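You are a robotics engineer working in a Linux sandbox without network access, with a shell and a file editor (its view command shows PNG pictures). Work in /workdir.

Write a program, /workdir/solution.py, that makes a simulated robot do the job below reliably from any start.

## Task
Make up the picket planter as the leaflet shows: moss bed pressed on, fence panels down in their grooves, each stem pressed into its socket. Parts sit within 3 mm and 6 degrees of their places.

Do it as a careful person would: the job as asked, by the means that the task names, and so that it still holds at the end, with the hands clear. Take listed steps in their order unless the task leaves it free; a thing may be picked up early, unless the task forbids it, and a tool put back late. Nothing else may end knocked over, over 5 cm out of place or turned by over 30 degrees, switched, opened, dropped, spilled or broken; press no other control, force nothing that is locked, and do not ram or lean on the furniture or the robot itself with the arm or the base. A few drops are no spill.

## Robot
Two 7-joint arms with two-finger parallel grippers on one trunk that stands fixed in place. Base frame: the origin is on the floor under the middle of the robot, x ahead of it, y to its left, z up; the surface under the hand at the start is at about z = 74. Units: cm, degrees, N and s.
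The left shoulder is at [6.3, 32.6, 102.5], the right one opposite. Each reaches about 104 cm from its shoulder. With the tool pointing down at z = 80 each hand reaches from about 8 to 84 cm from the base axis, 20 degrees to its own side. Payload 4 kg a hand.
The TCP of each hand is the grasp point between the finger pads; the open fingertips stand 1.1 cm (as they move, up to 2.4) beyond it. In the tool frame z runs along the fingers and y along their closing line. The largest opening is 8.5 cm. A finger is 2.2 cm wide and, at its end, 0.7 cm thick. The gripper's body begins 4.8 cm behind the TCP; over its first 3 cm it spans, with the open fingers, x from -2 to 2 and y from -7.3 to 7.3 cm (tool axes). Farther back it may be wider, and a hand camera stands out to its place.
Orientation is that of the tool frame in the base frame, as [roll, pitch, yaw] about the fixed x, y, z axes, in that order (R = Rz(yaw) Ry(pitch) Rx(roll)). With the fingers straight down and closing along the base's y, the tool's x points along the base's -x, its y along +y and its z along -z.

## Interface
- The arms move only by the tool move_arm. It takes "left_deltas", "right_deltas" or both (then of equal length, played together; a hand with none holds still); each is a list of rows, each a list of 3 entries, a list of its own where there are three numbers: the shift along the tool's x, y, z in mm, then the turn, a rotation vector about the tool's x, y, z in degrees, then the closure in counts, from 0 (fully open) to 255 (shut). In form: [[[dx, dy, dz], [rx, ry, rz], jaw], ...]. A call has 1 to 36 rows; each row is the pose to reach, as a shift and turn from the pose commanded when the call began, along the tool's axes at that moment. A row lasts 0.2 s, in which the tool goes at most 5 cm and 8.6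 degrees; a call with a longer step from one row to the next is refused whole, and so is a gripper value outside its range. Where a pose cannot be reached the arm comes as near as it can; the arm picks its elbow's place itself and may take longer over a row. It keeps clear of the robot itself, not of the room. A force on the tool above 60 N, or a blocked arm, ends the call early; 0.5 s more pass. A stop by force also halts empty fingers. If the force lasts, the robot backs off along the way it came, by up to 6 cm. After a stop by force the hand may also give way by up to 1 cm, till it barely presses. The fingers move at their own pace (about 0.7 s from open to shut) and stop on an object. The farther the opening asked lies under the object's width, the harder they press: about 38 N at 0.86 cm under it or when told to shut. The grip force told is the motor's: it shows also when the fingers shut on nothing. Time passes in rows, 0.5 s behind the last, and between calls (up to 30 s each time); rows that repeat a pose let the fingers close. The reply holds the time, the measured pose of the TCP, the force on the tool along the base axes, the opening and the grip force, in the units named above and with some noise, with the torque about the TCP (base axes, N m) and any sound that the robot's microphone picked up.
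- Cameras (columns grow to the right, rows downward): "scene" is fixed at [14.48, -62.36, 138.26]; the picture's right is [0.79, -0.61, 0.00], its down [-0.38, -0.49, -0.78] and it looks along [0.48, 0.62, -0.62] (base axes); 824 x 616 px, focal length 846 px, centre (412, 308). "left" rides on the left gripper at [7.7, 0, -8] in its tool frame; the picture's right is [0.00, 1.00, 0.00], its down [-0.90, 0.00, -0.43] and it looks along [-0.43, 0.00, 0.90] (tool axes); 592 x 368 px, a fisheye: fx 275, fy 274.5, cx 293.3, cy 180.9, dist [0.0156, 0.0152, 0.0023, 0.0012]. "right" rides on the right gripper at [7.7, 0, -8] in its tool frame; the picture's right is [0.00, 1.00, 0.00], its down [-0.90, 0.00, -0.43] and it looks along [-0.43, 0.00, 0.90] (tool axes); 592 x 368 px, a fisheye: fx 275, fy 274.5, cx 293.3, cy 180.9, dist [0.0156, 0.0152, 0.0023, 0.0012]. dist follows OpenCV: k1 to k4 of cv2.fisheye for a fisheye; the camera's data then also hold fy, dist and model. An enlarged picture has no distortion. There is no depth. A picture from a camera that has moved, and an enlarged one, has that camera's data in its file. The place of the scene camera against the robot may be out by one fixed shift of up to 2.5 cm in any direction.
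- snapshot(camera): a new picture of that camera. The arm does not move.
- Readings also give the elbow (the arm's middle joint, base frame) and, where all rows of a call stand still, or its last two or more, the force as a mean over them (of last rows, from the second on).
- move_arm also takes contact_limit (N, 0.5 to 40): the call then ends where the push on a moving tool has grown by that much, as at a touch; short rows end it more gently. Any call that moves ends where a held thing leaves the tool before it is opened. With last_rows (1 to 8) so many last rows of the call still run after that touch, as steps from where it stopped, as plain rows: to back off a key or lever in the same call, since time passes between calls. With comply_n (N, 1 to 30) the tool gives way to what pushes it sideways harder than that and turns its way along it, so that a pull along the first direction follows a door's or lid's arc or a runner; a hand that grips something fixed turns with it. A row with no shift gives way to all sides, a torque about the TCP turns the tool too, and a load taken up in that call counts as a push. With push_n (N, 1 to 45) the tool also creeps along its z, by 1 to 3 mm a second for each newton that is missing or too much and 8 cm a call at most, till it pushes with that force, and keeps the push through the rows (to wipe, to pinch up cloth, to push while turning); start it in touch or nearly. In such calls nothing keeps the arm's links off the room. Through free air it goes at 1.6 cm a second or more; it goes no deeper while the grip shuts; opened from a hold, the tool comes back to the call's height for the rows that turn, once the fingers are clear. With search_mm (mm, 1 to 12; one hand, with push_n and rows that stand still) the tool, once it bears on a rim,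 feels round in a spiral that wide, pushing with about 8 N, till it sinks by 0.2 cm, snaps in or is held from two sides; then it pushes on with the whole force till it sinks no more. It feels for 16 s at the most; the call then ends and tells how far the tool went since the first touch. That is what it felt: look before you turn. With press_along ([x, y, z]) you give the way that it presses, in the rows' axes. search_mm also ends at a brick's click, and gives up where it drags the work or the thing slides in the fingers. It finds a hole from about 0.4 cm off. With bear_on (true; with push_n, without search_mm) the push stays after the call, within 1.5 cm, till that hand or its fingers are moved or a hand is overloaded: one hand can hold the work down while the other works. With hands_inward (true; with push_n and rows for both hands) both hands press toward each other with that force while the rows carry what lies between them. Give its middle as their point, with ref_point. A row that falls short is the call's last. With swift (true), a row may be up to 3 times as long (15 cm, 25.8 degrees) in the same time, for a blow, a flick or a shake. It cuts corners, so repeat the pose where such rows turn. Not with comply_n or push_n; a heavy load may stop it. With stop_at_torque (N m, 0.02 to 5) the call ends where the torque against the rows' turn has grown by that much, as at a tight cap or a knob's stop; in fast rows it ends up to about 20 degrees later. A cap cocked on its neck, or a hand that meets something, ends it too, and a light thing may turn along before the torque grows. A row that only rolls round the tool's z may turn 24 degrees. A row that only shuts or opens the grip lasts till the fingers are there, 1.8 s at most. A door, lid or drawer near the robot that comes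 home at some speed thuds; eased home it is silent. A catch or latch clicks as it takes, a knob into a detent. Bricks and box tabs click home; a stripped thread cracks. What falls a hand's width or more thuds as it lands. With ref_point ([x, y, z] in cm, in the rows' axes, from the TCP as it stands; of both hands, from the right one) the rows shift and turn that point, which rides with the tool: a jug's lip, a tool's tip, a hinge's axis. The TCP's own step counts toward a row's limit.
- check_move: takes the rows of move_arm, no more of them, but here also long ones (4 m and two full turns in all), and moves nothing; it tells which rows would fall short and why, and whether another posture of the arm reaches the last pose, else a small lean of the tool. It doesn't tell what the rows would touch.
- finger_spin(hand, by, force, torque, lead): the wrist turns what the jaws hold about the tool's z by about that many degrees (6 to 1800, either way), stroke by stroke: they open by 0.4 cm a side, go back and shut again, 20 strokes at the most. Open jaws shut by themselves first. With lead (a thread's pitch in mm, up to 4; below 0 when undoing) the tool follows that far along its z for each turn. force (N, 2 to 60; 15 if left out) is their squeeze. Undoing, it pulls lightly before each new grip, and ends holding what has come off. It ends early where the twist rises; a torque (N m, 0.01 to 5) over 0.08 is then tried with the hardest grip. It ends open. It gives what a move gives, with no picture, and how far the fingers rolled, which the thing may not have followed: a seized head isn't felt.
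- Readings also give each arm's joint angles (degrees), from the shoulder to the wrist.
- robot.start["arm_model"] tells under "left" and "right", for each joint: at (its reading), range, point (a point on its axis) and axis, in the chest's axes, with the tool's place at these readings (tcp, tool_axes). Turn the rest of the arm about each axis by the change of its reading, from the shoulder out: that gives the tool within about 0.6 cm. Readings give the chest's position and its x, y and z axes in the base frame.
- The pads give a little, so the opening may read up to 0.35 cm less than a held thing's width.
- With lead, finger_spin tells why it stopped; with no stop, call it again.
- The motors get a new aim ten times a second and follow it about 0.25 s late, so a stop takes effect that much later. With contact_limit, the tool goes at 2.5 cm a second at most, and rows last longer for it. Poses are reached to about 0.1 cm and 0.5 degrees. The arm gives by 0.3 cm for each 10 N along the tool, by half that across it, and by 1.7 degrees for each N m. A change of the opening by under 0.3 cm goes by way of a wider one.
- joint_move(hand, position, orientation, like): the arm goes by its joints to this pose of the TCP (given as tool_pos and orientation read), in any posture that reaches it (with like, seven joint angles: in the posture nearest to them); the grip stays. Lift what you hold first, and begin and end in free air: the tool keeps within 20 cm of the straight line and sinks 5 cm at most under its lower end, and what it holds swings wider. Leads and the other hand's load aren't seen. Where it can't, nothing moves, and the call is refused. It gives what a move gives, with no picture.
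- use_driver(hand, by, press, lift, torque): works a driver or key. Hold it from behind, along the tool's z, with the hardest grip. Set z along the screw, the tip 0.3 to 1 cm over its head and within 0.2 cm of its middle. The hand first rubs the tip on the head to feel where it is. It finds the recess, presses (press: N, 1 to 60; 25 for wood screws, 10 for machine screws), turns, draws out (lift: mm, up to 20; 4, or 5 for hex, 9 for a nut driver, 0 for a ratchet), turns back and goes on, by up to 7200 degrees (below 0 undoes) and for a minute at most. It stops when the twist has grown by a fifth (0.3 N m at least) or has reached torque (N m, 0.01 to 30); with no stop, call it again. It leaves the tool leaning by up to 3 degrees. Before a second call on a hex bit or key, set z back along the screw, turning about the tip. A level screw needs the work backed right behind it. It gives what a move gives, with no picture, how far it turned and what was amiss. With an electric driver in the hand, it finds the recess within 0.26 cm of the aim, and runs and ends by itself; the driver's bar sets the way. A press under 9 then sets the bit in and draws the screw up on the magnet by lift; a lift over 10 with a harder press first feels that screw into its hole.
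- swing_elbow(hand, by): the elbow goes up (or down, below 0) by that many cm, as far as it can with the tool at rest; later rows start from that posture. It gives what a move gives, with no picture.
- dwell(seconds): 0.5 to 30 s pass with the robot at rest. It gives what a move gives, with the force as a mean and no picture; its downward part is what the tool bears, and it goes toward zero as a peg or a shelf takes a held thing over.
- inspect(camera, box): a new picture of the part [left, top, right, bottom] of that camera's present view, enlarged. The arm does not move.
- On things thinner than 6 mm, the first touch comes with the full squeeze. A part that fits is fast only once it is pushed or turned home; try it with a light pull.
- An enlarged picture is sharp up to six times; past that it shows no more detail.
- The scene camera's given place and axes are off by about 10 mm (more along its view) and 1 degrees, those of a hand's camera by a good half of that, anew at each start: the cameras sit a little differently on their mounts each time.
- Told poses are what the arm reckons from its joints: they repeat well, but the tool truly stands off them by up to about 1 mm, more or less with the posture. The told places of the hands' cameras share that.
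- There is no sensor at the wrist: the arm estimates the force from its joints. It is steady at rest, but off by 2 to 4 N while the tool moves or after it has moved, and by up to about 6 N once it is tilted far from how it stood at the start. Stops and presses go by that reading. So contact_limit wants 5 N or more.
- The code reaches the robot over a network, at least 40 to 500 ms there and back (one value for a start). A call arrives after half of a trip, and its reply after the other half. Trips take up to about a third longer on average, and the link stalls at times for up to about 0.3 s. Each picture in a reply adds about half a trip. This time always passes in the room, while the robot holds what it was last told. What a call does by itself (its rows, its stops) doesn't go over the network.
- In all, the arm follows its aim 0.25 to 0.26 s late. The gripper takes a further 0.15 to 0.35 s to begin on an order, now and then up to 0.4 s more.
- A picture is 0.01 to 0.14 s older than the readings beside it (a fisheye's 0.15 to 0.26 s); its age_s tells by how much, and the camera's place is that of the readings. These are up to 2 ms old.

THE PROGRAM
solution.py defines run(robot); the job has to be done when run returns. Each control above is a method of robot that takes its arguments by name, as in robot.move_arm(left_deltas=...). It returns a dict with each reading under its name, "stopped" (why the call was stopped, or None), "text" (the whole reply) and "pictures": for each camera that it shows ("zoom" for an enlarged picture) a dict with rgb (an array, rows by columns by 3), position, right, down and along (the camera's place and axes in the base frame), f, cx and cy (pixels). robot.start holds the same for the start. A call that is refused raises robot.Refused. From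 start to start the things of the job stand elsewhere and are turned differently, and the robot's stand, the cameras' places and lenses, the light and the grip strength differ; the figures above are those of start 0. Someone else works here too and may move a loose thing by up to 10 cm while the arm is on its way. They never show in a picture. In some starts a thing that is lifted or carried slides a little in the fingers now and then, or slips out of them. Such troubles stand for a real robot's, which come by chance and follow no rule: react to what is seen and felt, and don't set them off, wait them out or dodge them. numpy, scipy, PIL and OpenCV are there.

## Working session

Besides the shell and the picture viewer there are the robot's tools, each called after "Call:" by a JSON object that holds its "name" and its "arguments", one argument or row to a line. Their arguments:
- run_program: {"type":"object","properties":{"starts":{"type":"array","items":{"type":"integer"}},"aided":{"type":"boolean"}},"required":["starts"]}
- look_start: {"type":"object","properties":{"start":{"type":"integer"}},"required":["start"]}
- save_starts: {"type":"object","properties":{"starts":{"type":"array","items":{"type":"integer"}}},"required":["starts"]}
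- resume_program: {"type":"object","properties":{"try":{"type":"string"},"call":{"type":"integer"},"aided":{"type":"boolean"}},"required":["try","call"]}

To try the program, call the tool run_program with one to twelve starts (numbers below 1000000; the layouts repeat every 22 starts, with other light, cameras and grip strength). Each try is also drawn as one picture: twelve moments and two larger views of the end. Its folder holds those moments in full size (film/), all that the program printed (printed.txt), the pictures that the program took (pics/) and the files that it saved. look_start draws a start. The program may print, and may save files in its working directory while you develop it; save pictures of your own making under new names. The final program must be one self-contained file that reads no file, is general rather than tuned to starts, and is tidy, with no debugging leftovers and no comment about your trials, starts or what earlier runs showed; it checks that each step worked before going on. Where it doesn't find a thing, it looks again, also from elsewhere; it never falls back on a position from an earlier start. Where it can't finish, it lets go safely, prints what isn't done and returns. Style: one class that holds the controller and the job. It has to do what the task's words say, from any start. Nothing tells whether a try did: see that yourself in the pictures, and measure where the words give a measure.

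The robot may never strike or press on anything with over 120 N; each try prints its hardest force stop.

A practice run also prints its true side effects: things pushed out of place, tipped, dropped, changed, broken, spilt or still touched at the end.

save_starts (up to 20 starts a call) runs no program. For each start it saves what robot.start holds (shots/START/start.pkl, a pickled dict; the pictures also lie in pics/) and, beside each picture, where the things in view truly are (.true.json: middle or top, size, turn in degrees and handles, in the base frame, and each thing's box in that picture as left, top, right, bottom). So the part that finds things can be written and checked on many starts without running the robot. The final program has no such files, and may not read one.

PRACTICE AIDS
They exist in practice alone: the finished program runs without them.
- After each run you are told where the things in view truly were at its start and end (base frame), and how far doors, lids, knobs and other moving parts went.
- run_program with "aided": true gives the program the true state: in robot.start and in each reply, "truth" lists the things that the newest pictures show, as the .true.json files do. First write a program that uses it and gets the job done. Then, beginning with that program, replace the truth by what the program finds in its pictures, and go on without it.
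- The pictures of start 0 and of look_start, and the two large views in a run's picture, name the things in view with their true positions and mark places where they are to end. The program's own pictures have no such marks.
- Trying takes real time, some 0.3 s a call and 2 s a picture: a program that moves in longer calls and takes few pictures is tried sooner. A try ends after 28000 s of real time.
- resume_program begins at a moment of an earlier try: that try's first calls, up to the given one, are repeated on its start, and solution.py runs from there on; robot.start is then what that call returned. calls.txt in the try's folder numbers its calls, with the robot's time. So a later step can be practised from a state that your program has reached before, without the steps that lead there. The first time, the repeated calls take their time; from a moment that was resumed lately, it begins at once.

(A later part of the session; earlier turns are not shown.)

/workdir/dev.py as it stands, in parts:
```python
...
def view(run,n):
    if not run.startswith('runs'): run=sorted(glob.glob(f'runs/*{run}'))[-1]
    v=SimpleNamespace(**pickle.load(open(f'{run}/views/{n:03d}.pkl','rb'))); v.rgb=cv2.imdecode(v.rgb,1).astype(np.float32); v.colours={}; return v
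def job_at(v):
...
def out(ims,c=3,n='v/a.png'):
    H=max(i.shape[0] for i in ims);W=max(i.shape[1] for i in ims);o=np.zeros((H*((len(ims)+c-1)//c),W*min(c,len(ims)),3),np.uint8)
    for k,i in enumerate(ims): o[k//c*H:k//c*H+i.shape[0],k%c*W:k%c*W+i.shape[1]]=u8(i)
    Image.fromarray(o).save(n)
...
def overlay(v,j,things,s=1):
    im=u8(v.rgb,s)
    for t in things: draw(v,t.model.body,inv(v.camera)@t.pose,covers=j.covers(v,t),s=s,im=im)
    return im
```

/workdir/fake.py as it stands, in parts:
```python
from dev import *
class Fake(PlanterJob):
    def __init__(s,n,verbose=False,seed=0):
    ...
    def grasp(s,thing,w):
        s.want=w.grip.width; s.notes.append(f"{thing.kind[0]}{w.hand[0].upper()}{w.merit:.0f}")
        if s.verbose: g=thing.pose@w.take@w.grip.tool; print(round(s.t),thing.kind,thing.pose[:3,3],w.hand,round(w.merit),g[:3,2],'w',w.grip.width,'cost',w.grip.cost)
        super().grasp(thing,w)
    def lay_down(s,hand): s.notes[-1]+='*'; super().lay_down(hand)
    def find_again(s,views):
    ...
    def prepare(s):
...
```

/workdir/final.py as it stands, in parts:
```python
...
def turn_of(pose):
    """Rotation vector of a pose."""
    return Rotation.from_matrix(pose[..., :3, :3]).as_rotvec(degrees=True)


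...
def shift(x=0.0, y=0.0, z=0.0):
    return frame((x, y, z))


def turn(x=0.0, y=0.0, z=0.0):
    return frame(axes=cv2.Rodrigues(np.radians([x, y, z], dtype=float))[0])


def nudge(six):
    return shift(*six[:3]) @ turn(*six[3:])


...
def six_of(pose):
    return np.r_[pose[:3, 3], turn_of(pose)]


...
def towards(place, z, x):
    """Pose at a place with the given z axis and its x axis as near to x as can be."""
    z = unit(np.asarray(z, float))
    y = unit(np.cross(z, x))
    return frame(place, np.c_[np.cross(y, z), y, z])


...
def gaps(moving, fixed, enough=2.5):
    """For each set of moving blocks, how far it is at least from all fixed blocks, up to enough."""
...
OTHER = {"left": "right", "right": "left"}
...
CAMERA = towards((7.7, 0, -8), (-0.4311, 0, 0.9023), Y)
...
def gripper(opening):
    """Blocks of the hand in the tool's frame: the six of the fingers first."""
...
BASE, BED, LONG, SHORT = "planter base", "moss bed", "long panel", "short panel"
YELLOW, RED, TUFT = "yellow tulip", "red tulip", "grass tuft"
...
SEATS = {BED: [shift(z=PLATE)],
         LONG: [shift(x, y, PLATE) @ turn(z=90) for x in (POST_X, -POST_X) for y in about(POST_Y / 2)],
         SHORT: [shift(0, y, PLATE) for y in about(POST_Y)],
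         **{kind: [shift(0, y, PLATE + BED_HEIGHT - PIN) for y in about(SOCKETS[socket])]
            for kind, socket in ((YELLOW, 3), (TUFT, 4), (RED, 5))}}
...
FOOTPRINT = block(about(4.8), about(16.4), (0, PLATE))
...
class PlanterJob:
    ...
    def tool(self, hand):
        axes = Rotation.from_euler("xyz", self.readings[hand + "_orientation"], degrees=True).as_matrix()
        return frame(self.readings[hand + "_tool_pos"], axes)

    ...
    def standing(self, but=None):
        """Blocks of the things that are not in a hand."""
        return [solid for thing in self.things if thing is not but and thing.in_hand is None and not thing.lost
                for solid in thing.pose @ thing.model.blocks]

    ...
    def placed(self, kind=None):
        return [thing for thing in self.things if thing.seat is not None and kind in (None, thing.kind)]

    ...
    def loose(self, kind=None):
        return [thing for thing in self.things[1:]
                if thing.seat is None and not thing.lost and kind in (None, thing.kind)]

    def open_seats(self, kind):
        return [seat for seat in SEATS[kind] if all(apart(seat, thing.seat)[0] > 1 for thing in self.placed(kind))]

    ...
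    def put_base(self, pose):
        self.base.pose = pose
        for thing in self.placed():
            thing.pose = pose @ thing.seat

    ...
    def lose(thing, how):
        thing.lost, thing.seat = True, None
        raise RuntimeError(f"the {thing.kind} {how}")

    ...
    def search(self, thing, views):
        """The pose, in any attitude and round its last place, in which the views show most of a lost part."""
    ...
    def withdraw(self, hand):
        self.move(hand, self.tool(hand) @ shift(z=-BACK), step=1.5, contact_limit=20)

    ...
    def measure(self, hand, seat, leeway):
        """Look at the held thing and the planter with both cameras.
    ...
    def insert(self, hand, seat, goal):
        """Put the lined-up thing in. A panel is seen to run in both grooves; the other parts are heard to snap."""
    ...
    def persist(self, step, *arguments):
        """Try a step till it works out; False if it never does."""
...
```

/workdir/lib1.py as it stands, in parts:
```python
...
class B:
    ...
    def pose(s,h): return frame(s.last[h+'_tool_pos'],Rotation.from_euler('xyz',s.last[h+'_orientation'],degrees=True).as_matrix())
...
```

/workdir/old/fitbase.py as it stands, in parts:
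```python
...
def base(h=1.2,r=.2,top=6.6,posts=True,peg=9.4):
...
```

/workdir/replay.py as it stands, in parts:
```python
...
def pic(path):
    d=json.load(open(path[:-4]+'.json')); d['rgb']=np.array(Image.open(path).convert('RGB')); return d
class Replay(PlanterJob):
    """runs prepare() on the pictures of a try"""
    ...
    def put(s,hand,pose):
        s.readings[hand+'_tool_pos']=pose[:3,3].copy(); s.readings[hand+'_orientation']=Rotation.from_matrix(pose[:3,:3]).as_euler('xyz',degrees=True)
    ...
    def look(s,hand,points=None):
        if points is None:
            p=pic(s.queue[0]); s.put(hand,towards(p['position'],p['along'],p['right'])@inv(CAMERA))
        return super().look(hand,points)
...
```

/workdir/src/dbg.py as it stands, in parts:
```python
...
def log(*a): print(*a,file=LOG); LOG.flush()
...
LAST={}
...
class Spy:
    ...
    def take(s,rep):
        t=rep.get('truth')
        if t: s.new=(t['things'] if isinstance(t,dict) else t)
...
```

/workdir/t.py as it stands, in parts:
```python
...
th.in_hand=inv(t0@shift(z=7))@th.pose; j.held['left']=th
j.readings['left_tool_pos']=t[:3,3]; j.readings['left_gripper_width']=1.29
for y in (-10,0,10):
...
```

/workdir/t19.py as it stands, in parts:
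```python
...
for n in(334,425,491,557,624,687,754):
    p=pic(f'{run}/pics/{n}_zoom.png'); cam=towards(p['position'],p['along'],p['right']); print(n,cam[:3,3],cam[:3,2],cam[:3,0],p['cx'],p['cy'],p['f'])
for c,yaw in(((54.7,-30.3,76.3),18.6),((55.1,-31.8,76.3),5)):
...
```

View /workdir/v/a.png

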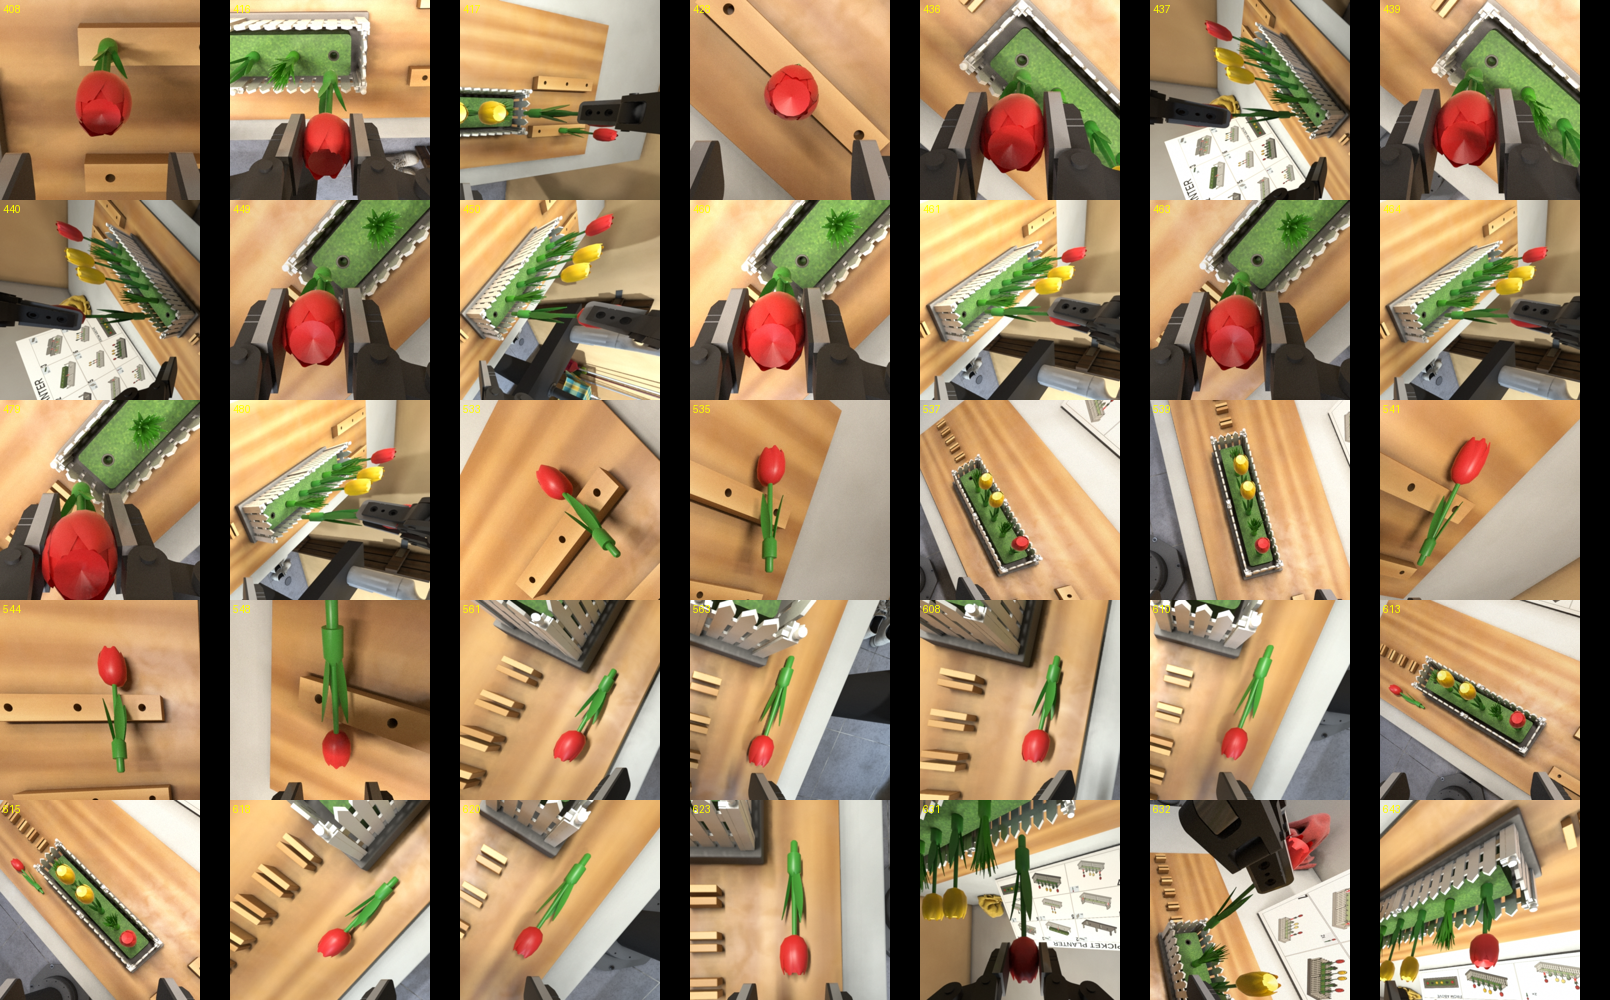

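View /workdir/runs/023_start102/film.png

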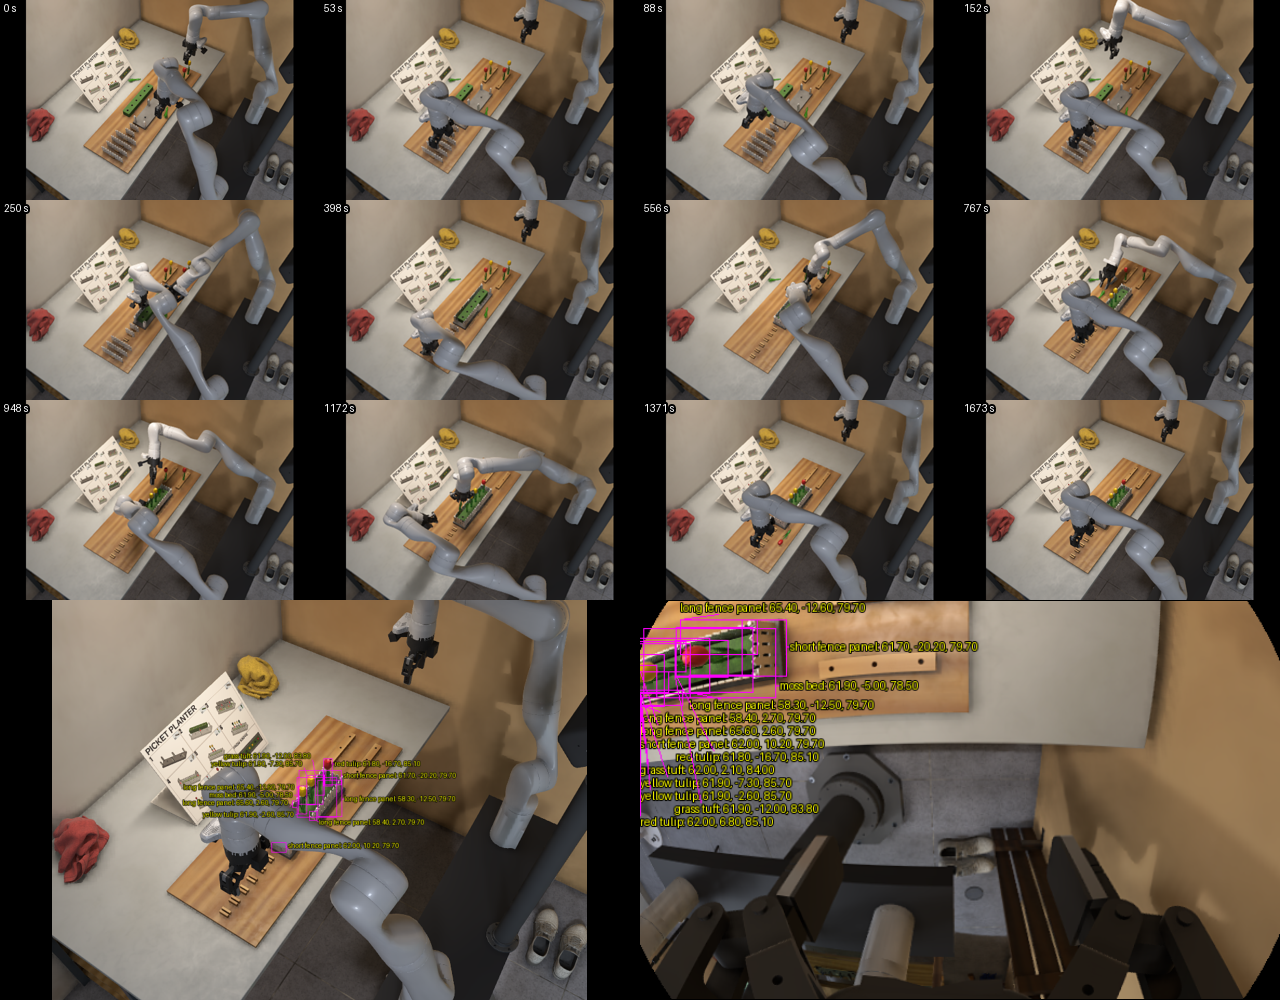

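```bash
cd /workdir; cat > t20.py <<'E'
import glob,re,collections
import numpy as np
S=collections.defaultdict(list)
for f in sorted(glob.glob('runs/02*/log.txt')+glob.glob('runs/019*/log.txt')):
    kind=None
    for l in open(f):
        if l.startswith('=='): kind=l[3:].split(' call')[0]
        if l.startswith('  pick'): g=re.search(r'at \[(.*?)\] w (\S+) cost (\S+)',l); key=(kind.split()[-1],g[2],g[3] if 'tulip' in kind else '')
        if l.startswith('  meas'):
            sh=np.array(re.findall(r'\[(.*?)\]',l)[1].split(),float); S[key].append((sh[0],sh[1],np.nanmean(sh[2:])))
for k,v in sorted(S.items()):
    v=np.array(v); print(k,len(v),'min',np.nanmin(v,0).round(2),'p10',np.nanpercentile(v,10,axis=0).round(2),'med',np.nanmedian(v,0).round(2))
E
python t20.py; grep -h "^!!" runs/02*/log.txt runs/019*/log.txt | sed 's/ call.*//' | sort | uniq -c | sort -rn
```

```text
('bed', '5', '') 33 min [0.5  0.47 0.34] p10 [0.53 0.57 0.44] med [0.84 0.95 0.71]
('panel', '0.32', '') 378 min [0.39 0.2  0.42] p10 [0.65 0.67 0.74] med [0.84 0.83 0.82]
('tuft', '1.27', '') 48 min [0.44 0.3  0.68] p10 [0.64 0.5  0.79] med [0.81 0.66 0.82]
('tulip', '1.27', '12.5') 1 min [0.57 0.67 0.93] p10 [0.57 0.67 0.93] med [0.57 0.67 0.93]
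('tulip', '2.52', '-10.0') 2 min [0.53 0.55 0.7 ] p10 [0.54 0.56 0.71] med [0.57 0.62 0.74]
('tulip', '2.52', '-35.0') 4 min [0.73 0.54 0.77] p10 [0.73 0.55 0.78] med [0.76 0.6  0.8 ]
('tulip', '2.52', '-40.0') 45 min [0.66 0.46 0.7 ] p10 [0.7  0.54 0.8 ] med [0.78 0.61 0.87]
('tulip', '2.52', '0.0') 45 min [0.49 0.29 0.46] p10 [0.61 0.44 0.62] med [0.78 0.6  0.82]
('tulip', '2.52', '30.0') 8 min [0.54 0.59 0.64] p10 [0.57 0.6  0.68] med [0.6  0.64 0.73]
('tulip', '2.52', '5.0') 1 min [0.73 0.63 0.79] p10 [0.73 0.63 0.79] med [0.73 0.63 0.79]
     14 !!  RuntimeError('the long panel was dropped for practice')
     11 !!  RuntimeError('no yellow tulip can be taken')
      9 !!  RuntimeError('the long panel did not go home')
      6 !!  RuntimeError('the short panel was dropped for practice')
      5 !!  RuntimeError('the short panel slipped out of the fingers')
      5 !!  RuntimeError('the grass tuft slipped out of the fingers')
      5 !!  RuntimeError('no red tulip can be taken')
      4 !!  RuntimeError('the yellow tulip was dropped for practice')
      4 !!  RuntimeError('the short panel is not where it was seen')
      4 !!  RuntimeError('the red tulip did not go home')
      4 !!  RuntimeError('the long panel slipped out of the fingers')
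      4 !!  RuntimeError('no short panel can be taken')
      3 !!R  RuntimeError('the planter base could not be made out')
      3 !!  RuntimeError('the yellow tulip did not go home')
      3 !!  RuntimeError('the moss bed was dropped for practice')
      3 !!  RuntimeError('the long panel was missed by the fingers')
      3 !!  RuntimeError('the grass tuft has turned in the fingers')
      2 !!R  Refused('it found no way there; nothing moved')
      2 !!  RuntimeError('the short panel was missed by the fingers')
      2 !!  RuntimeError('the short panel did not go home')
      2 !!  RuntimeError('the red tulip was dropped for practice')
      2 !!  RuntimeError('the long panel could not be made out in the hand')
      2 !!  RuntimeError('the long panel could not be handed over')
      2 !!  RuntimeError('the grass tuft was dropped for practice')
      1 !!R  RuntimeError('the right hand did not get through')
      1 !!  RuntimeError('the yellow tulip is not where it was seen')
      1 !!  RuntimeError('the short panel could not be made out in the hand')
      1 !!  RuntimeError('the right hand has no free way')
      1 !!  RuntimeError('the right hand did not get through')
      1 !!  RuntimeError('the red tulip is not where it was seen')
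      1 !!  RuntimeError('the red tulip could not be made out in the hand')
      1 !!  RuntimeError('the moss bed was missed by the fingers')
      1 !!  RuntimeError('the moss bed slipped out of the fingers')
      1 !!  RuntimeError('the moss bed did not go home')
      1 !!  RuntimeError('the long panel is not where it was seen')
      1 !!  RuntimeError('the long panel has turned in the fingers')
      1 !!  RuntimeError('the left hand has no free way')
      1 !!  RuntimeError('the grass tuft could not be made out in the hand')
```

```bash
cd /workdir; cat fall.py; echo; cat fall2.py; cat src/drop.py; cat drop.sh; nproc
```

```text
from fake import *
def fallen(j,th,rng):
    obs=np.array([*j.fixtures,*j.standing(th),*j.ground]); obs=grown(obs,-.02)
    while True:
        P=th.pose@shift(rng.uniform(-1.5,1.5),rng.uniform(-4,4),.16)@turn(z=rng.normal(0,7))
        g=lambda P:gaps((P@th.model.blocks)[None],obs)[0]
        if g(P)<0: P=shift(z=1.6)@P
        if g(P)<0: continue
        s=rng.choice([-1,1]); a=0
        while a<120 and g(P@turn(x=s*(a+1)))>0: a+=1
        if 8<a<93: return P@turn(x=s*a),a*s
def one(k):
    import io,contextlib
    t=time.time(); j=Fake(k%22); rng=np.random.default_rng(k); kind=LONG if k%4 else SHORT; n=rng.integers(0,4 if kind==LONG else 2)
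    with contextlib.redirect_stdout(io.StringIO()):
        j.prepare()
        for kk in SEATS:
            L=sorted(j.loose(kk),key=lambda t:apart(t.pose,j.base.pose)[0])
            if kk==kind: L=L[:n]
            for th,seat in zip(L,SEATS[kk]): th.seat=seat; th.pose=j.base.pose@seat
            if kk==kind: break
        th=min(j.loose(kind),key=lambda t:apart(t.pose,j.base.pose)[0]); p0=th.pose; th.pose,a=fallen(j,th,rng); info=f'{kind[0]}{n} tilt {a} d {(th.pose-p0)[:3,3]}'
        for _ in range(8):
            if th.seat is not None or not j.persist(j.advance): break
    return f"{k} {'ok' if th.seat is not None else 'FAIL'} {info} cpu={time.time()-t:.0f} "+' '.join(j.notes)
if __name__=='__main__':
    from multiprocessing import Pool
    for l in Pool(2).imap(one,eval(sys.argv[1])): print(l[:200],flush=True)

from fake import *
def fallen(j,th,rng,centre):
    obs=np.array([*j.fixtures,*j.standing(th),*j.ground]); L=13.8 if th.kind==YELLOW else 12.6 if th.kind==RED else 9.9
    bl=np.array([block(about(.3),about(.3),(0,L)),block(about(.5),about(.5),(1.4,3)),block(about(1.05),about(1.05),(L-3,L-.6))])
    g=lambda P:gaps((P@bl)[None],obs)[0]
    while True:
        P=shift(*centre[:2]+rng.normal(0,1.5,2),95)@turn(z=rng.uniform(0,360))
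        while gaps((P@bl[:1])[None],obs)[0]>.35: P=shift(z=-.1)@P
        a=0
        while a<130 and g(P@turn(y=a+1))>0: a+=1
        if 50<a<115: return P@turn(y=a)@turn(z=180),a
def one(k):
    import io,contextlib
    t=time.time(); j=Fake(k%22); rng=np.random.default_rng(k); kind=(YELLOW,RED,TUFT)[k%3]; n=rng.integers(0,2); atseat=kind==TUFT or rng.random()<.3
    with contextlib.redirect_stdout(io.StringIO()):
        j.prepare()
        for kk in SEATS:
            L=sorted(j.loose(kk),key=lambda t:apart(t.pose,j.base.pose)[0])
            if kk==kind: L=L[:n]
            for th,seat in zip(L,SEATS[kk]): th.seat=seat; th.pose=j.base.pose@seat
            if kk==kind: break
        th=min(j.loose(kind),key=lambda t:apart(t.pose,j.base.pose)[0]); p0=th.pose; th.pose,a=fallen(j,th,rng,(j.base.pose@SEATS[kind][n] if atseat else p0)[:3,3]); info=f'{kind[0]}{n} {"seat" if atseat else "hold"} tilt {a} at {(inv(j.base.pose)@th.pose)[:3,3].round()} {th.pose[:3,2]}'
        for _ in range(6):
            if th.seat is not None or not j.persist(j.advance): break
    return f"{k} {'ok' if th.seat is not None else 'FAIL'} {info} cpu={time.time()-t:.0f} "+' '.join(j.notes)
if __name__=='__main__':
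    from multiprocessing import Pool
    for l in Pool(2).imap(one,eval(sys.argv[1])): print(l[:170],flush=True)


class Drop(Dbg):
    def __init__(s,robot):
        super().__init__(robot); s.rng=np.random.default_rng(int(abs(sum(robot.start['left_tool_pos']))*100+robot.start['pictures']['left']['rgb'].sum()%1000))
    def drop(s,hand,how):
        th=s.held[hand]; th.dropped=True; log('  DROP',how,s.say(th),'call',s.robot.n)
        s.held[hand]=None; th.in_hand=None; s.set_fingers(hand,th.grip.opening+.5); s.lose(th,'was dropped for practice')
    def due(s,th): return th is not None and th.kind in DROPS and not getattr(th,'dropped',False)
    def pick(s,thing,w):
        super().pick(thing,w); r=s.rng
        if s.due(s.held[w.hand]) and r.random()<PLOW:
            c=middle_of(thing); s.move(w.hand,nudge_about(c,(r.normal(0,.5),r.choice([-1,1])*r.uniform(.3,1.3),r.uniform(-1,1),r.normal(0,4),r.normal(0,4),r.normal(0,6)))@s.tool(w.hand),contact_limit=8); s.drop(w.hand,'low')
    def line_up(s,hand,seat):
        if s.due(s.held[hand]): s.drop(hand,'hover')
        return super().line_up(hand,seat)
    def shove(s,t):
        r=super().shove(t); log('  shove',r,s.say(t),'call',s.robot.n); return r
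Dbg=Drop
#!/bin/bash
cd /workdir; ./build.sh; echo "$1" >> solution.py; cat src/drop.py >> solution.py
2
```

```bash
cd /workdir; export OMP_NUM_THREADS=1; time timeout 560 python fall2.py 'range(66)' > f2_v1.txt; grep -c ok f2_v1.txt; grep FAIL f2_v1.txt | cut -c1-130
```

```text
66/workdir/src/job.py:131: UserWarning: Gimbal lock detected. Setting third angle to zero since it is not possible to uniquely determine all angles.
  self.command(hand, inv(self.tool(hand)) @ [*path, *[path[-1]] * 3], **options)
/workdir/src/job.py:139: UserWarning: Gimbal lock detected. Setting third angle to zero since it is not possible to uniquely determine all angles.
  self.command(hand, [np.eye(4)] * 4)
/workdir/src/job.py:131: UserWarning: Gimbal lock detected. Setting third angle to zero since it is not possible to uniquely determine all angles.
  self.command(hand, inv(self.tool(hand)) @ [*path, *[path[-1]] * 3], **options)
/workdir/src/job.py:139: UserWarning: Gimbal lock detected. Setting third angle to zero since it is not possible to uniquely determine all angles.
  self.command(hand, [np.eye(4)] * 4)

real	3m4.813s
user	5m52.052s
sys	0m5.467s
```

```bash
cd /workdir; python - <<'E'
s=open('fake.py').read()
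s=s.replace("""        super().grasp(thing,w)
""","""        g=thing.pose@w.take@w.grip.tool; hard=np.array([*s.fixtures,*[b for t in (s.base,*s.placed()) for b in t.pose@t.model.blocks]])
        G=gripper(w.grip.opening); a,b=gaps((g@G[:2])[None],hard)[0],gaps((g@G[2:])[None],hard)[0]
        if not any(s.held.values()) and (a<-.12 or b<-.35):
            s.notes[-1]+=f'!{a:.1f},{b:.1f}'; s.withdraw(w.hand); s.miss(thing,g)
        super().grasp(thing,w)
    def miss(s,thing,g):
        if hasattr(s,'misses'): s.misses.append(g)
        s.lose(thing,'X')
""")
s=s.replace("from dev import *","from dev import *\nimport warnings; warnings.simplefilter('ignore')")
open('fake.py','w').write(s)
E
cat > fall3.py <<'E'
from fake import *
def one(k):
    import io,contextlib
    t=time.time(); j=Fake(k%22); rng=np.random.default_rng(k)
    with contextlib.redirect_stdout(io.StringIO()):
        j.prepare()
        for kk in (BED,LONG,SHORT,YELLOW):
            for th,seat in zip(j.loose(kk),SEATS[kk]): th.seat=seat; th.pose=j.base.pose@seat
        a,th=j.loose(TUFT); a.seat=SEATS[TUFT][k%2]; a.pose=j.base.pose@a.seat
        obs=np.array([*j.fixtures,*j.standing(th),j.base.pose@FOOTPRINT])
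        while True:
            P=j.board@shift(rng.uniform(-13,12),rng.uniform(-30,26))@turn(z=rng.uniform(0,360))@th.model.rests[0]
            if 0<gaps((P@th.model.blocks)[None],obs)[0]<.5: break
        th.pose=P; info=f'{(inv(j.base.pose)@P@[0,0,5,1])[:2].round()} {P[:2,2].round(1)}'
        for _ in range(9):
            if len(j.placed())==13 or not j.persist(j.advance): break
    return f"{k} {'ok' if len(j.placed())==13 else 'FAIL'} {info} cpu={time.time()-t:.0f} "+' '.join(j.notes).replace('the grass tuft ','')
if __name__=='__main__':
    from multiprocessing import Pool
    for l in Pool(2).imap(one,eval(sys.argv[1])): print(l[:200],flush=True)
E
export OMP_NUM_THREADS=1; time timeout 570 python fall3.py 'range(50)' > f3_v1.txt; grep -c " ok" f3_v1.txt; grep "FAIL\|!" f3_v1.txt | cut -c1-170
```

```text
50
real	5m9.635s
user	10m1.826s
sys	0m7.519s
```

```bash
cd /workdir; cut -c1-150 f3_v1.txt | head -24; grep -n "def grasp" -A12 fake.py
```

```text
0 ok [ -1. -22.] [-0.9  0.3] cpu=12 gL93* gL56(8,0) rR114(10,0) rR114(9,0)
1 ok [ -9. -15.] [-0.9  0.5] cpu=12 gL127* gR59(8,0) rR114(10,0) rR114(9,0)
2 ok [10.  2.] [-0.7 -0.7] cpu=11 gL118* gL56(8,0) rR114(10,0) rR109(10,0)
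3 ok [ 10. -28.] [-0.3 -1. ] cpu=8 gR48(8,0) rR114(10,0) rR114(9,0)
4 ok [-6. 20.] [ 1.  -0.2] cpu=13 gL123* gL56(8,0) rR114(10,0) rR114(9,0)
5 ok [ 7. -9.] [ 0.3 -0.9] cpu=11 gR97* gR56(8,0) rR114(10,0) rR114(9,0)
6 ok [9. 8.] [ 0.7 -0.7] cpu=13 gR120* gL56(8,0) rR114(10,0) rR109(10,0)
7 ok [ 5. 26.] [ 0.3 -1. ] cpu=17 gL104* gR55(8,0) rR114(9,0) rR111(10,0)
8 ok [  2. -29.] [-0.4 -0.9] cpu=15 gR88* gL56(8,0) rR114(10,0) rR109(10,0)
9 ok [-6. 24.] [0.7 0.7] cpu=15 gL128* gR56(8,0) rR114(10,0) rR114(9,0)
10 ok [ 8. 17.] [-0.9  0.4] cpu=13 gL114* gL56(8,0) rR114(10,0) rR114(9,0)
11 ok [  8. -15.] [0.6 0.8] cpu=14 gR104* gR56(9,2) rR114(10,0) rR114(9,0)
12 ok [  8. -13.] [-0.4 -0.9] cpu=11 gR105* gL56(8,0) rR114(10,0) rR114(9,0)
13 ok [  9. -12.] [0.9 0.4] cpu=15 gR124* gR54(9,2) rR114(10,0) rR109(10,0)
14 ok [10. 10.] [-1.   0.2] cpu=11 gL122* gL56(8,0) rR114(10,0) rR109(10,0)
15 ok [  9. -23.] [0.2 1. ] cpu=13 gR105* gR59(8,0) rR114(10,0) rR114(9,0)
16 ok [-5. 19.] [-0.9  0.4] cpu=14 gL109* gL56(8,0) rR114(9,0) rR111(10,0)
17 ok [ 12. -21.] [-0.9 -0.4] cpu=10 gR97* gR56(8,0) rR114(10,0) rR109(10,0)
18 ok [  8. -18.] [0.2 1. ] cpu=11 gR94* gL56(8,0) rR114(10,0) rR114(9,0)
19 ok [10.  0.] [-1.   0.2] cpu=11 gR123* gR56(8,0) rR114(10,0) rR114(9,0)
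20 ok [ -1. -28.] [0. 1.] cpu=16 [no grass tuft can be taken] [no grass tuft can be taken] rR115(9,0) gR81* gL56(8,0) rR114(9,0)
21 ok [  8. -18.] [0.4 0.9] cpu=10 gL93* gR58(8,0) rR114(10,0) rR114(9,0)
22 ok [  1. -25.] [0.4 0.9] cpu=19 [no grass tuft can be taken] [no grass tuft can be taken] rR115(9,0) gR106* gL56(8,0) rR114(9,0)
23 ok [ 10. -25.] [-0.2  1. ] cpu=10 gR110* gR59(8,0) rR114(10,0) rR114(9,0)
26:    def grasp(s,thing,w):
27-        s.want=w.grip.width; s.notes.append(f"{thing.kind[0]}{w.hand[0].upper()}{w.merit:.0f}")
28-        if s.verbose: g=thing.pose@w.take@w.grip.tool; print(round(s.t),thing.kind,thing.pose[:3,3],w.hand,round(w.merit),g[:3,2],'w',w.grip.width,'cost',w.grip.cost)
29-        g=thing.pose@w.take@w.grip.tool; hard=np.array([*s.fixtures,*[b for t in (s.base,*s.placed()) for b in t.pose@t.model.blocks]])
30-        G=gripper(w.grip.opening); a,b=gaps((g@G[:2])[None],hard)[0],gaps((g@G[2:])[None],hard)[0]
31-        if not any(s.held.values()) and (a<-.12 or b<-.35):
32-            s.notes[-1]+=f'!{a:.1f},{b:.1f}'; s.withdraw(w.hand); s.miss(thing,g)
33-        super().grasp(thing,w)
34-    def miss(s,thing,g):
35-        if hasattr(s,'misses'): s.misses.append(g)
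36-        s.lose(thing,'X')
37-    def lay_down(s,hand): s.notes[-1]+='*'; super().lay_down(hand)
38-    def find_again(s,views):
```

```bash
cd /workdir; cat > t21.py <<'E'
from dev import *
import re
ims=[];R=[]
for f in sorted(glob.glob('runs/02*/log.txt')):
    run=os.path.dirname(f); kind=None
    for l in open(f):
        if l.startswith('=='): kind=l[3:].split(' call')[0]
        if l.startswith('  meas') and 'tulip' in kind:
            a=re.findall(r'\[(.*?)\]',l); n=[int(x) for x in a[0].split(',')]; sh=np.array(a[1].split(),float); p=np.array(a[2].split(),float); w=np.array(a[4].split(),float); R.append((sh[1],run,n,p,w))
R.sort(key=lambda r:r[0])
for sh,run,n,p,w in R[:8]:
    v=view(run,n[1]); j=job_at(v); hand=OTHER[v.hand]; t=j.held[hand]
    t.pose=j.tool(hand)@nudge(p)@t.in_hand; v.camera=shift(*w)@v.camera
    im=overlay(v,j,[t]); print(run,n,sh); ims.append(cv2.resize(im,None,fx=400/max(im.shape),fy=400/max(im.shape),interpolation=cv2.INTER_AREA))
out(ims,4)
E
python t21.py
```

```text
runs/020_start75 [178, 179] 0.29
runs/020_start75 [180, 181] 0.31
runs/020_start75 [186, 187] 0.4
runs/020_start75 [182, 183] 0.41
runs/020_start75 [196, 197] 0.42
runs/022_start84 [104, 105] 0.46
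runs/020_start80 [114, 115] 0.48
runs/020_start75 [184, 185] 0.49
```

View /workdir/v/a.png

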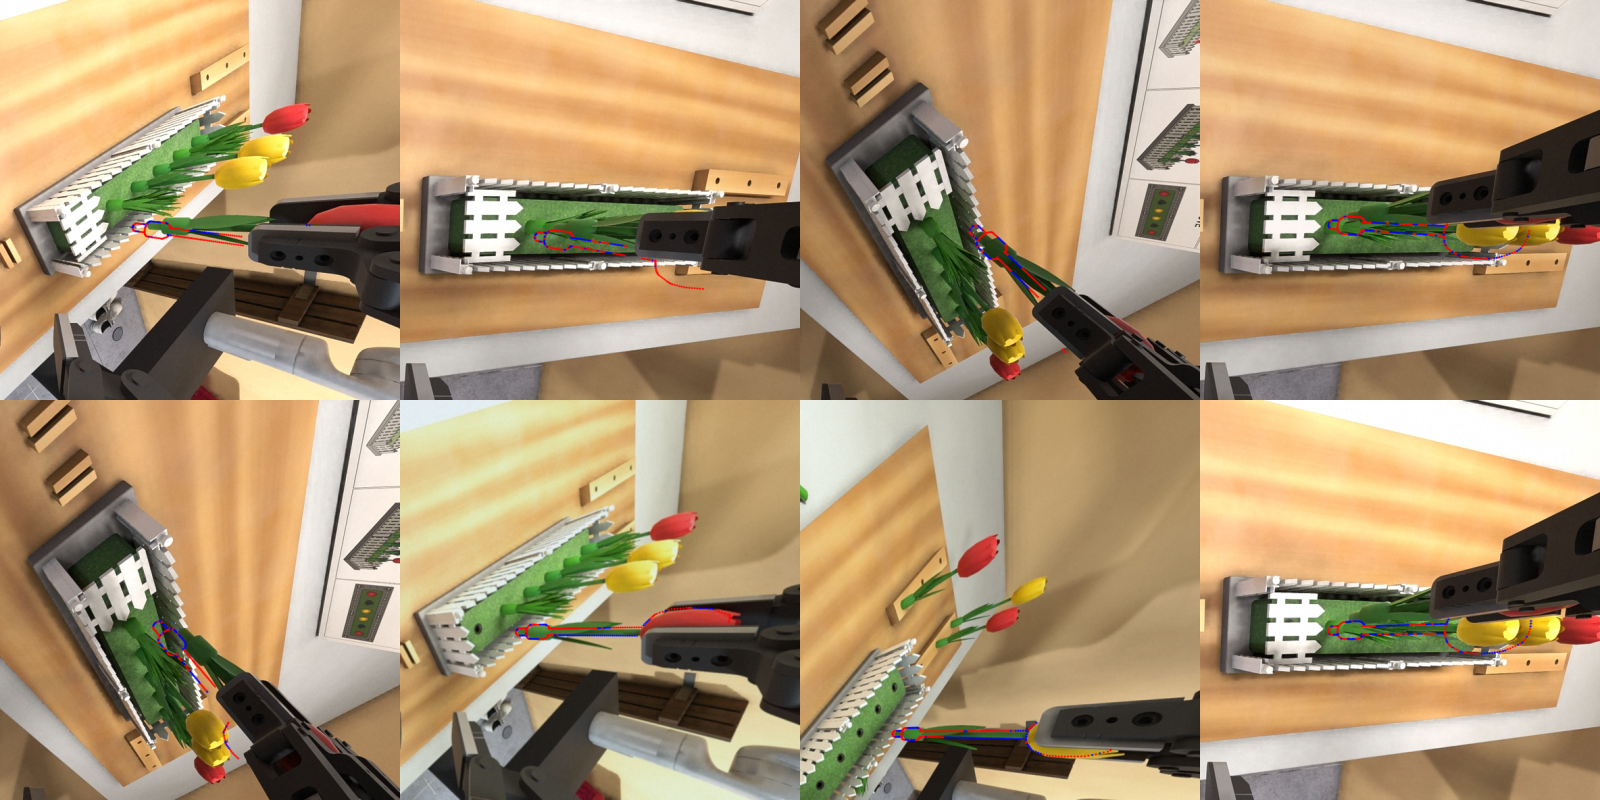

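```bash
cd /workdir; python3 - <<'E'
import glob,os
calls=[l.split() for l in open('runs/023_start102/calls.txt')]
ins=[c for c in calls if c[-1]=='inspect']
names=sorted(int(os.path.basename(f).split('_')[0]) for f in glob.glob('runs/023_start102/pics/*_zoom.png'))
print(len(ins),len(names))
print([(n,c[0],c[1]) for n,c in zip(names,ins) if 420<n<490])
E
python - <<'E'
import sys; sys.path.insert(0,'/workdir')
import os; os.chdir('/workdir')
from dev import *
for n in (60,62,66,67,77,78,80,81):
    v=view('024_start102',n); print(n,v.hand,turn_of(v.lens),v.cx,v.cy,v.f,v.rgb.shape)
E
```

```text
105 105
[(428, '373', '1033.8'), (436, '380', '1056.5'), (437, '381', '1057.1'), (439, '383', '1060.5'), (440, '384', '1061.1'), (449, '393', '1088.8'), (450, '394', '1089.5'), (460, '403', '1113.2'), (461, '404', '1113.8'), (463, '406', '1117.7'), (464, '407', '1118.2'), (479, '421', '1172.4'), (480, '422', '1173.0')]
60 right [ 0.02 -0.06 -0.03] 380.3 559.7 693.1 (592, 592, 3)
62 right [ 0.06  0.06 -0.01] 324.8 464.8 787.3 (592, 592, 3)
66 right [0.05 0.03 0.05] 319.7 289.0 349.6 (592, 592, 3)
67 left [ 0.1   0.11 -0.04] 561.0 440.9 392.6 (592, 592, 3)
77 right [0.02 0.01 0.02] 316.9 282.3 660.0 (592, 592, 3)
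78 left [ 0.04  0.03 -0.  ] -30.4 461.7 528.0 (592, 592, 3)
80 right [ 0.02  0.   -0.03] 312.6 201.3 861.2 (592, 592, 3)
81 left [ 0.12  0.02 -0.01] 583.4 422.0 317.9 (592, 592, 3)
```

```bash
cd /workdir; cat > t22.py <<'E'
from replay import *
import dev
run='runs/023_start102'
j=Replay(run); j.prepare()
for t in j.things[1:]:
    if len(j.open_seats(t.kind))>(t.kind==RED): t.seat=j.open_seats(t.kind)[0]
j.put_base(shift(62,-5,75.2))
t=j.loose(RED)[0]; seat=j.open_seats(RED)[0]; print(seat[:3,3],len(j.placed()))
grip=[g for g in t.model.grips if abs(g.cost+35)<.01 and g.tool[0,3]<0][0]
j.held['right']=t; t.grip=grip; t.in_hand=inv(grip.tool); t.width=2.6
j.readings['right_gripper_width']=2.6; j.readings['left_gripper_width']=3
_fit=dev.fit; LAST={}
def fit_(*a): r=_fit(*a); LAST['r']=r; return r
dev.fit=fit_
ims=[]
for (a,b),lee,sb in(((436,437),1,0),((439,440),0,0),((449,450),1,1),((460,461),1,2),((463,464),0,2),((479,480),1,3)):
    j.queue=[f'{run}/pics/{n}_zoom.png' for n in(a,b)]; j.setbacks=sb
    for h,f in zip(('right','left'),j.queue):
        p=pic(f); j.put(h,towards(p['position'],p['along'],p['right'])@inv(CAMERA))
    t.pose=j.tool('right')@t.in_hand; before=t.in_hand; V=[]
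    lk=j.look; j.look=lambda *a:(V.append(lk(*a)),V[-1])[1]
    try: j.measure('right',seat,lee); r='ok'
    except RuntimeError as e: r=str(e)
    j.look=lk; p,sh=LAST['r']; print(a,r,sh,p[:6],p[6:9],p[12:15],'total',six_of(nudge(p[:6])@before@grip.tool))
    keep=t.pose; t.pose=j.tool('right')@nudge(p[:6])@before
    for v in V: im=overlay(v,j,[t,j.base]); ims.append(cv2.resize(im,None,fx=400/max(im.shape),fy=400/max(im.shape),interpolation=cv2.INTER_AREA))
    t.pose=keep
out(ims,4)
E
OMP_NUM_THREADS=1 python t22.py
```

```text
[ 0.   11.75  3.6 ] 12
436 ok [0.84 0.34 0.62 0.57 0.87 0.89] [ 0.14 -0.02 -0.29 -7.58 -0.74 -2.54] [ 0.02 -0.    0.05] [ 0.    0.04 -0.06] total [ 0.14 -0.02 -0.29 -7.58 -0.74 -2.54]
439 the red tulip could not be made out in the hand [0.77 0.15 0.72 0.88 0.85 0.92] [ 0.05  0.01 -0.02 -0.88  1.16  0.29] [-0.16  0.02  0.07] [-0.12  0.02 -0.04] total [ 0.18 -0.01 -0.31 -8.48  0.38 -2.16]
449 ok [0.83 0.65 0.74 0.8  0.88 0.98] [-0.15  0.11  0.25  7.1   0.74  3.65] [-0.04 -0.07  0.08] [-0.08 -0.05 -0.07] total [-0.02  0.14 -0.04 -0.46 -0.09  1.11]
460 ok [0.77 0.5  0.79 0.97 0.85 1.  ] [ 0.13  0.03 -0.32  0.5   0.25  0.27] [-0.02 -0.08  0.02] [-0.12 -0.09 -0.02] total [ 0.11  0.17 -0.35  0.04  0.15  1.39]
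463 ok [0.78 0.52 0.8  0.97 0.86 1.  ] [ 0.02  0.   -0.04 -0.04 -0.04  0.14] [ 0.02 -0.02  0.02] [-0.11 -0.13  0.01] total [ 0.13  0.17 -0.4  -0.    0.11  1.52]
479 ok [0.77 0.61 0.86 0.95 0.86 1.  ] [ 0.41 -0.14 -1.81  2.82 -1.43  0.31] [ 0.03  0.06 -0.  ] [-0.1  -0.12 -0.02] total [ 0.55  0.06 -2.2   2.8  -1.36  1.84]
```

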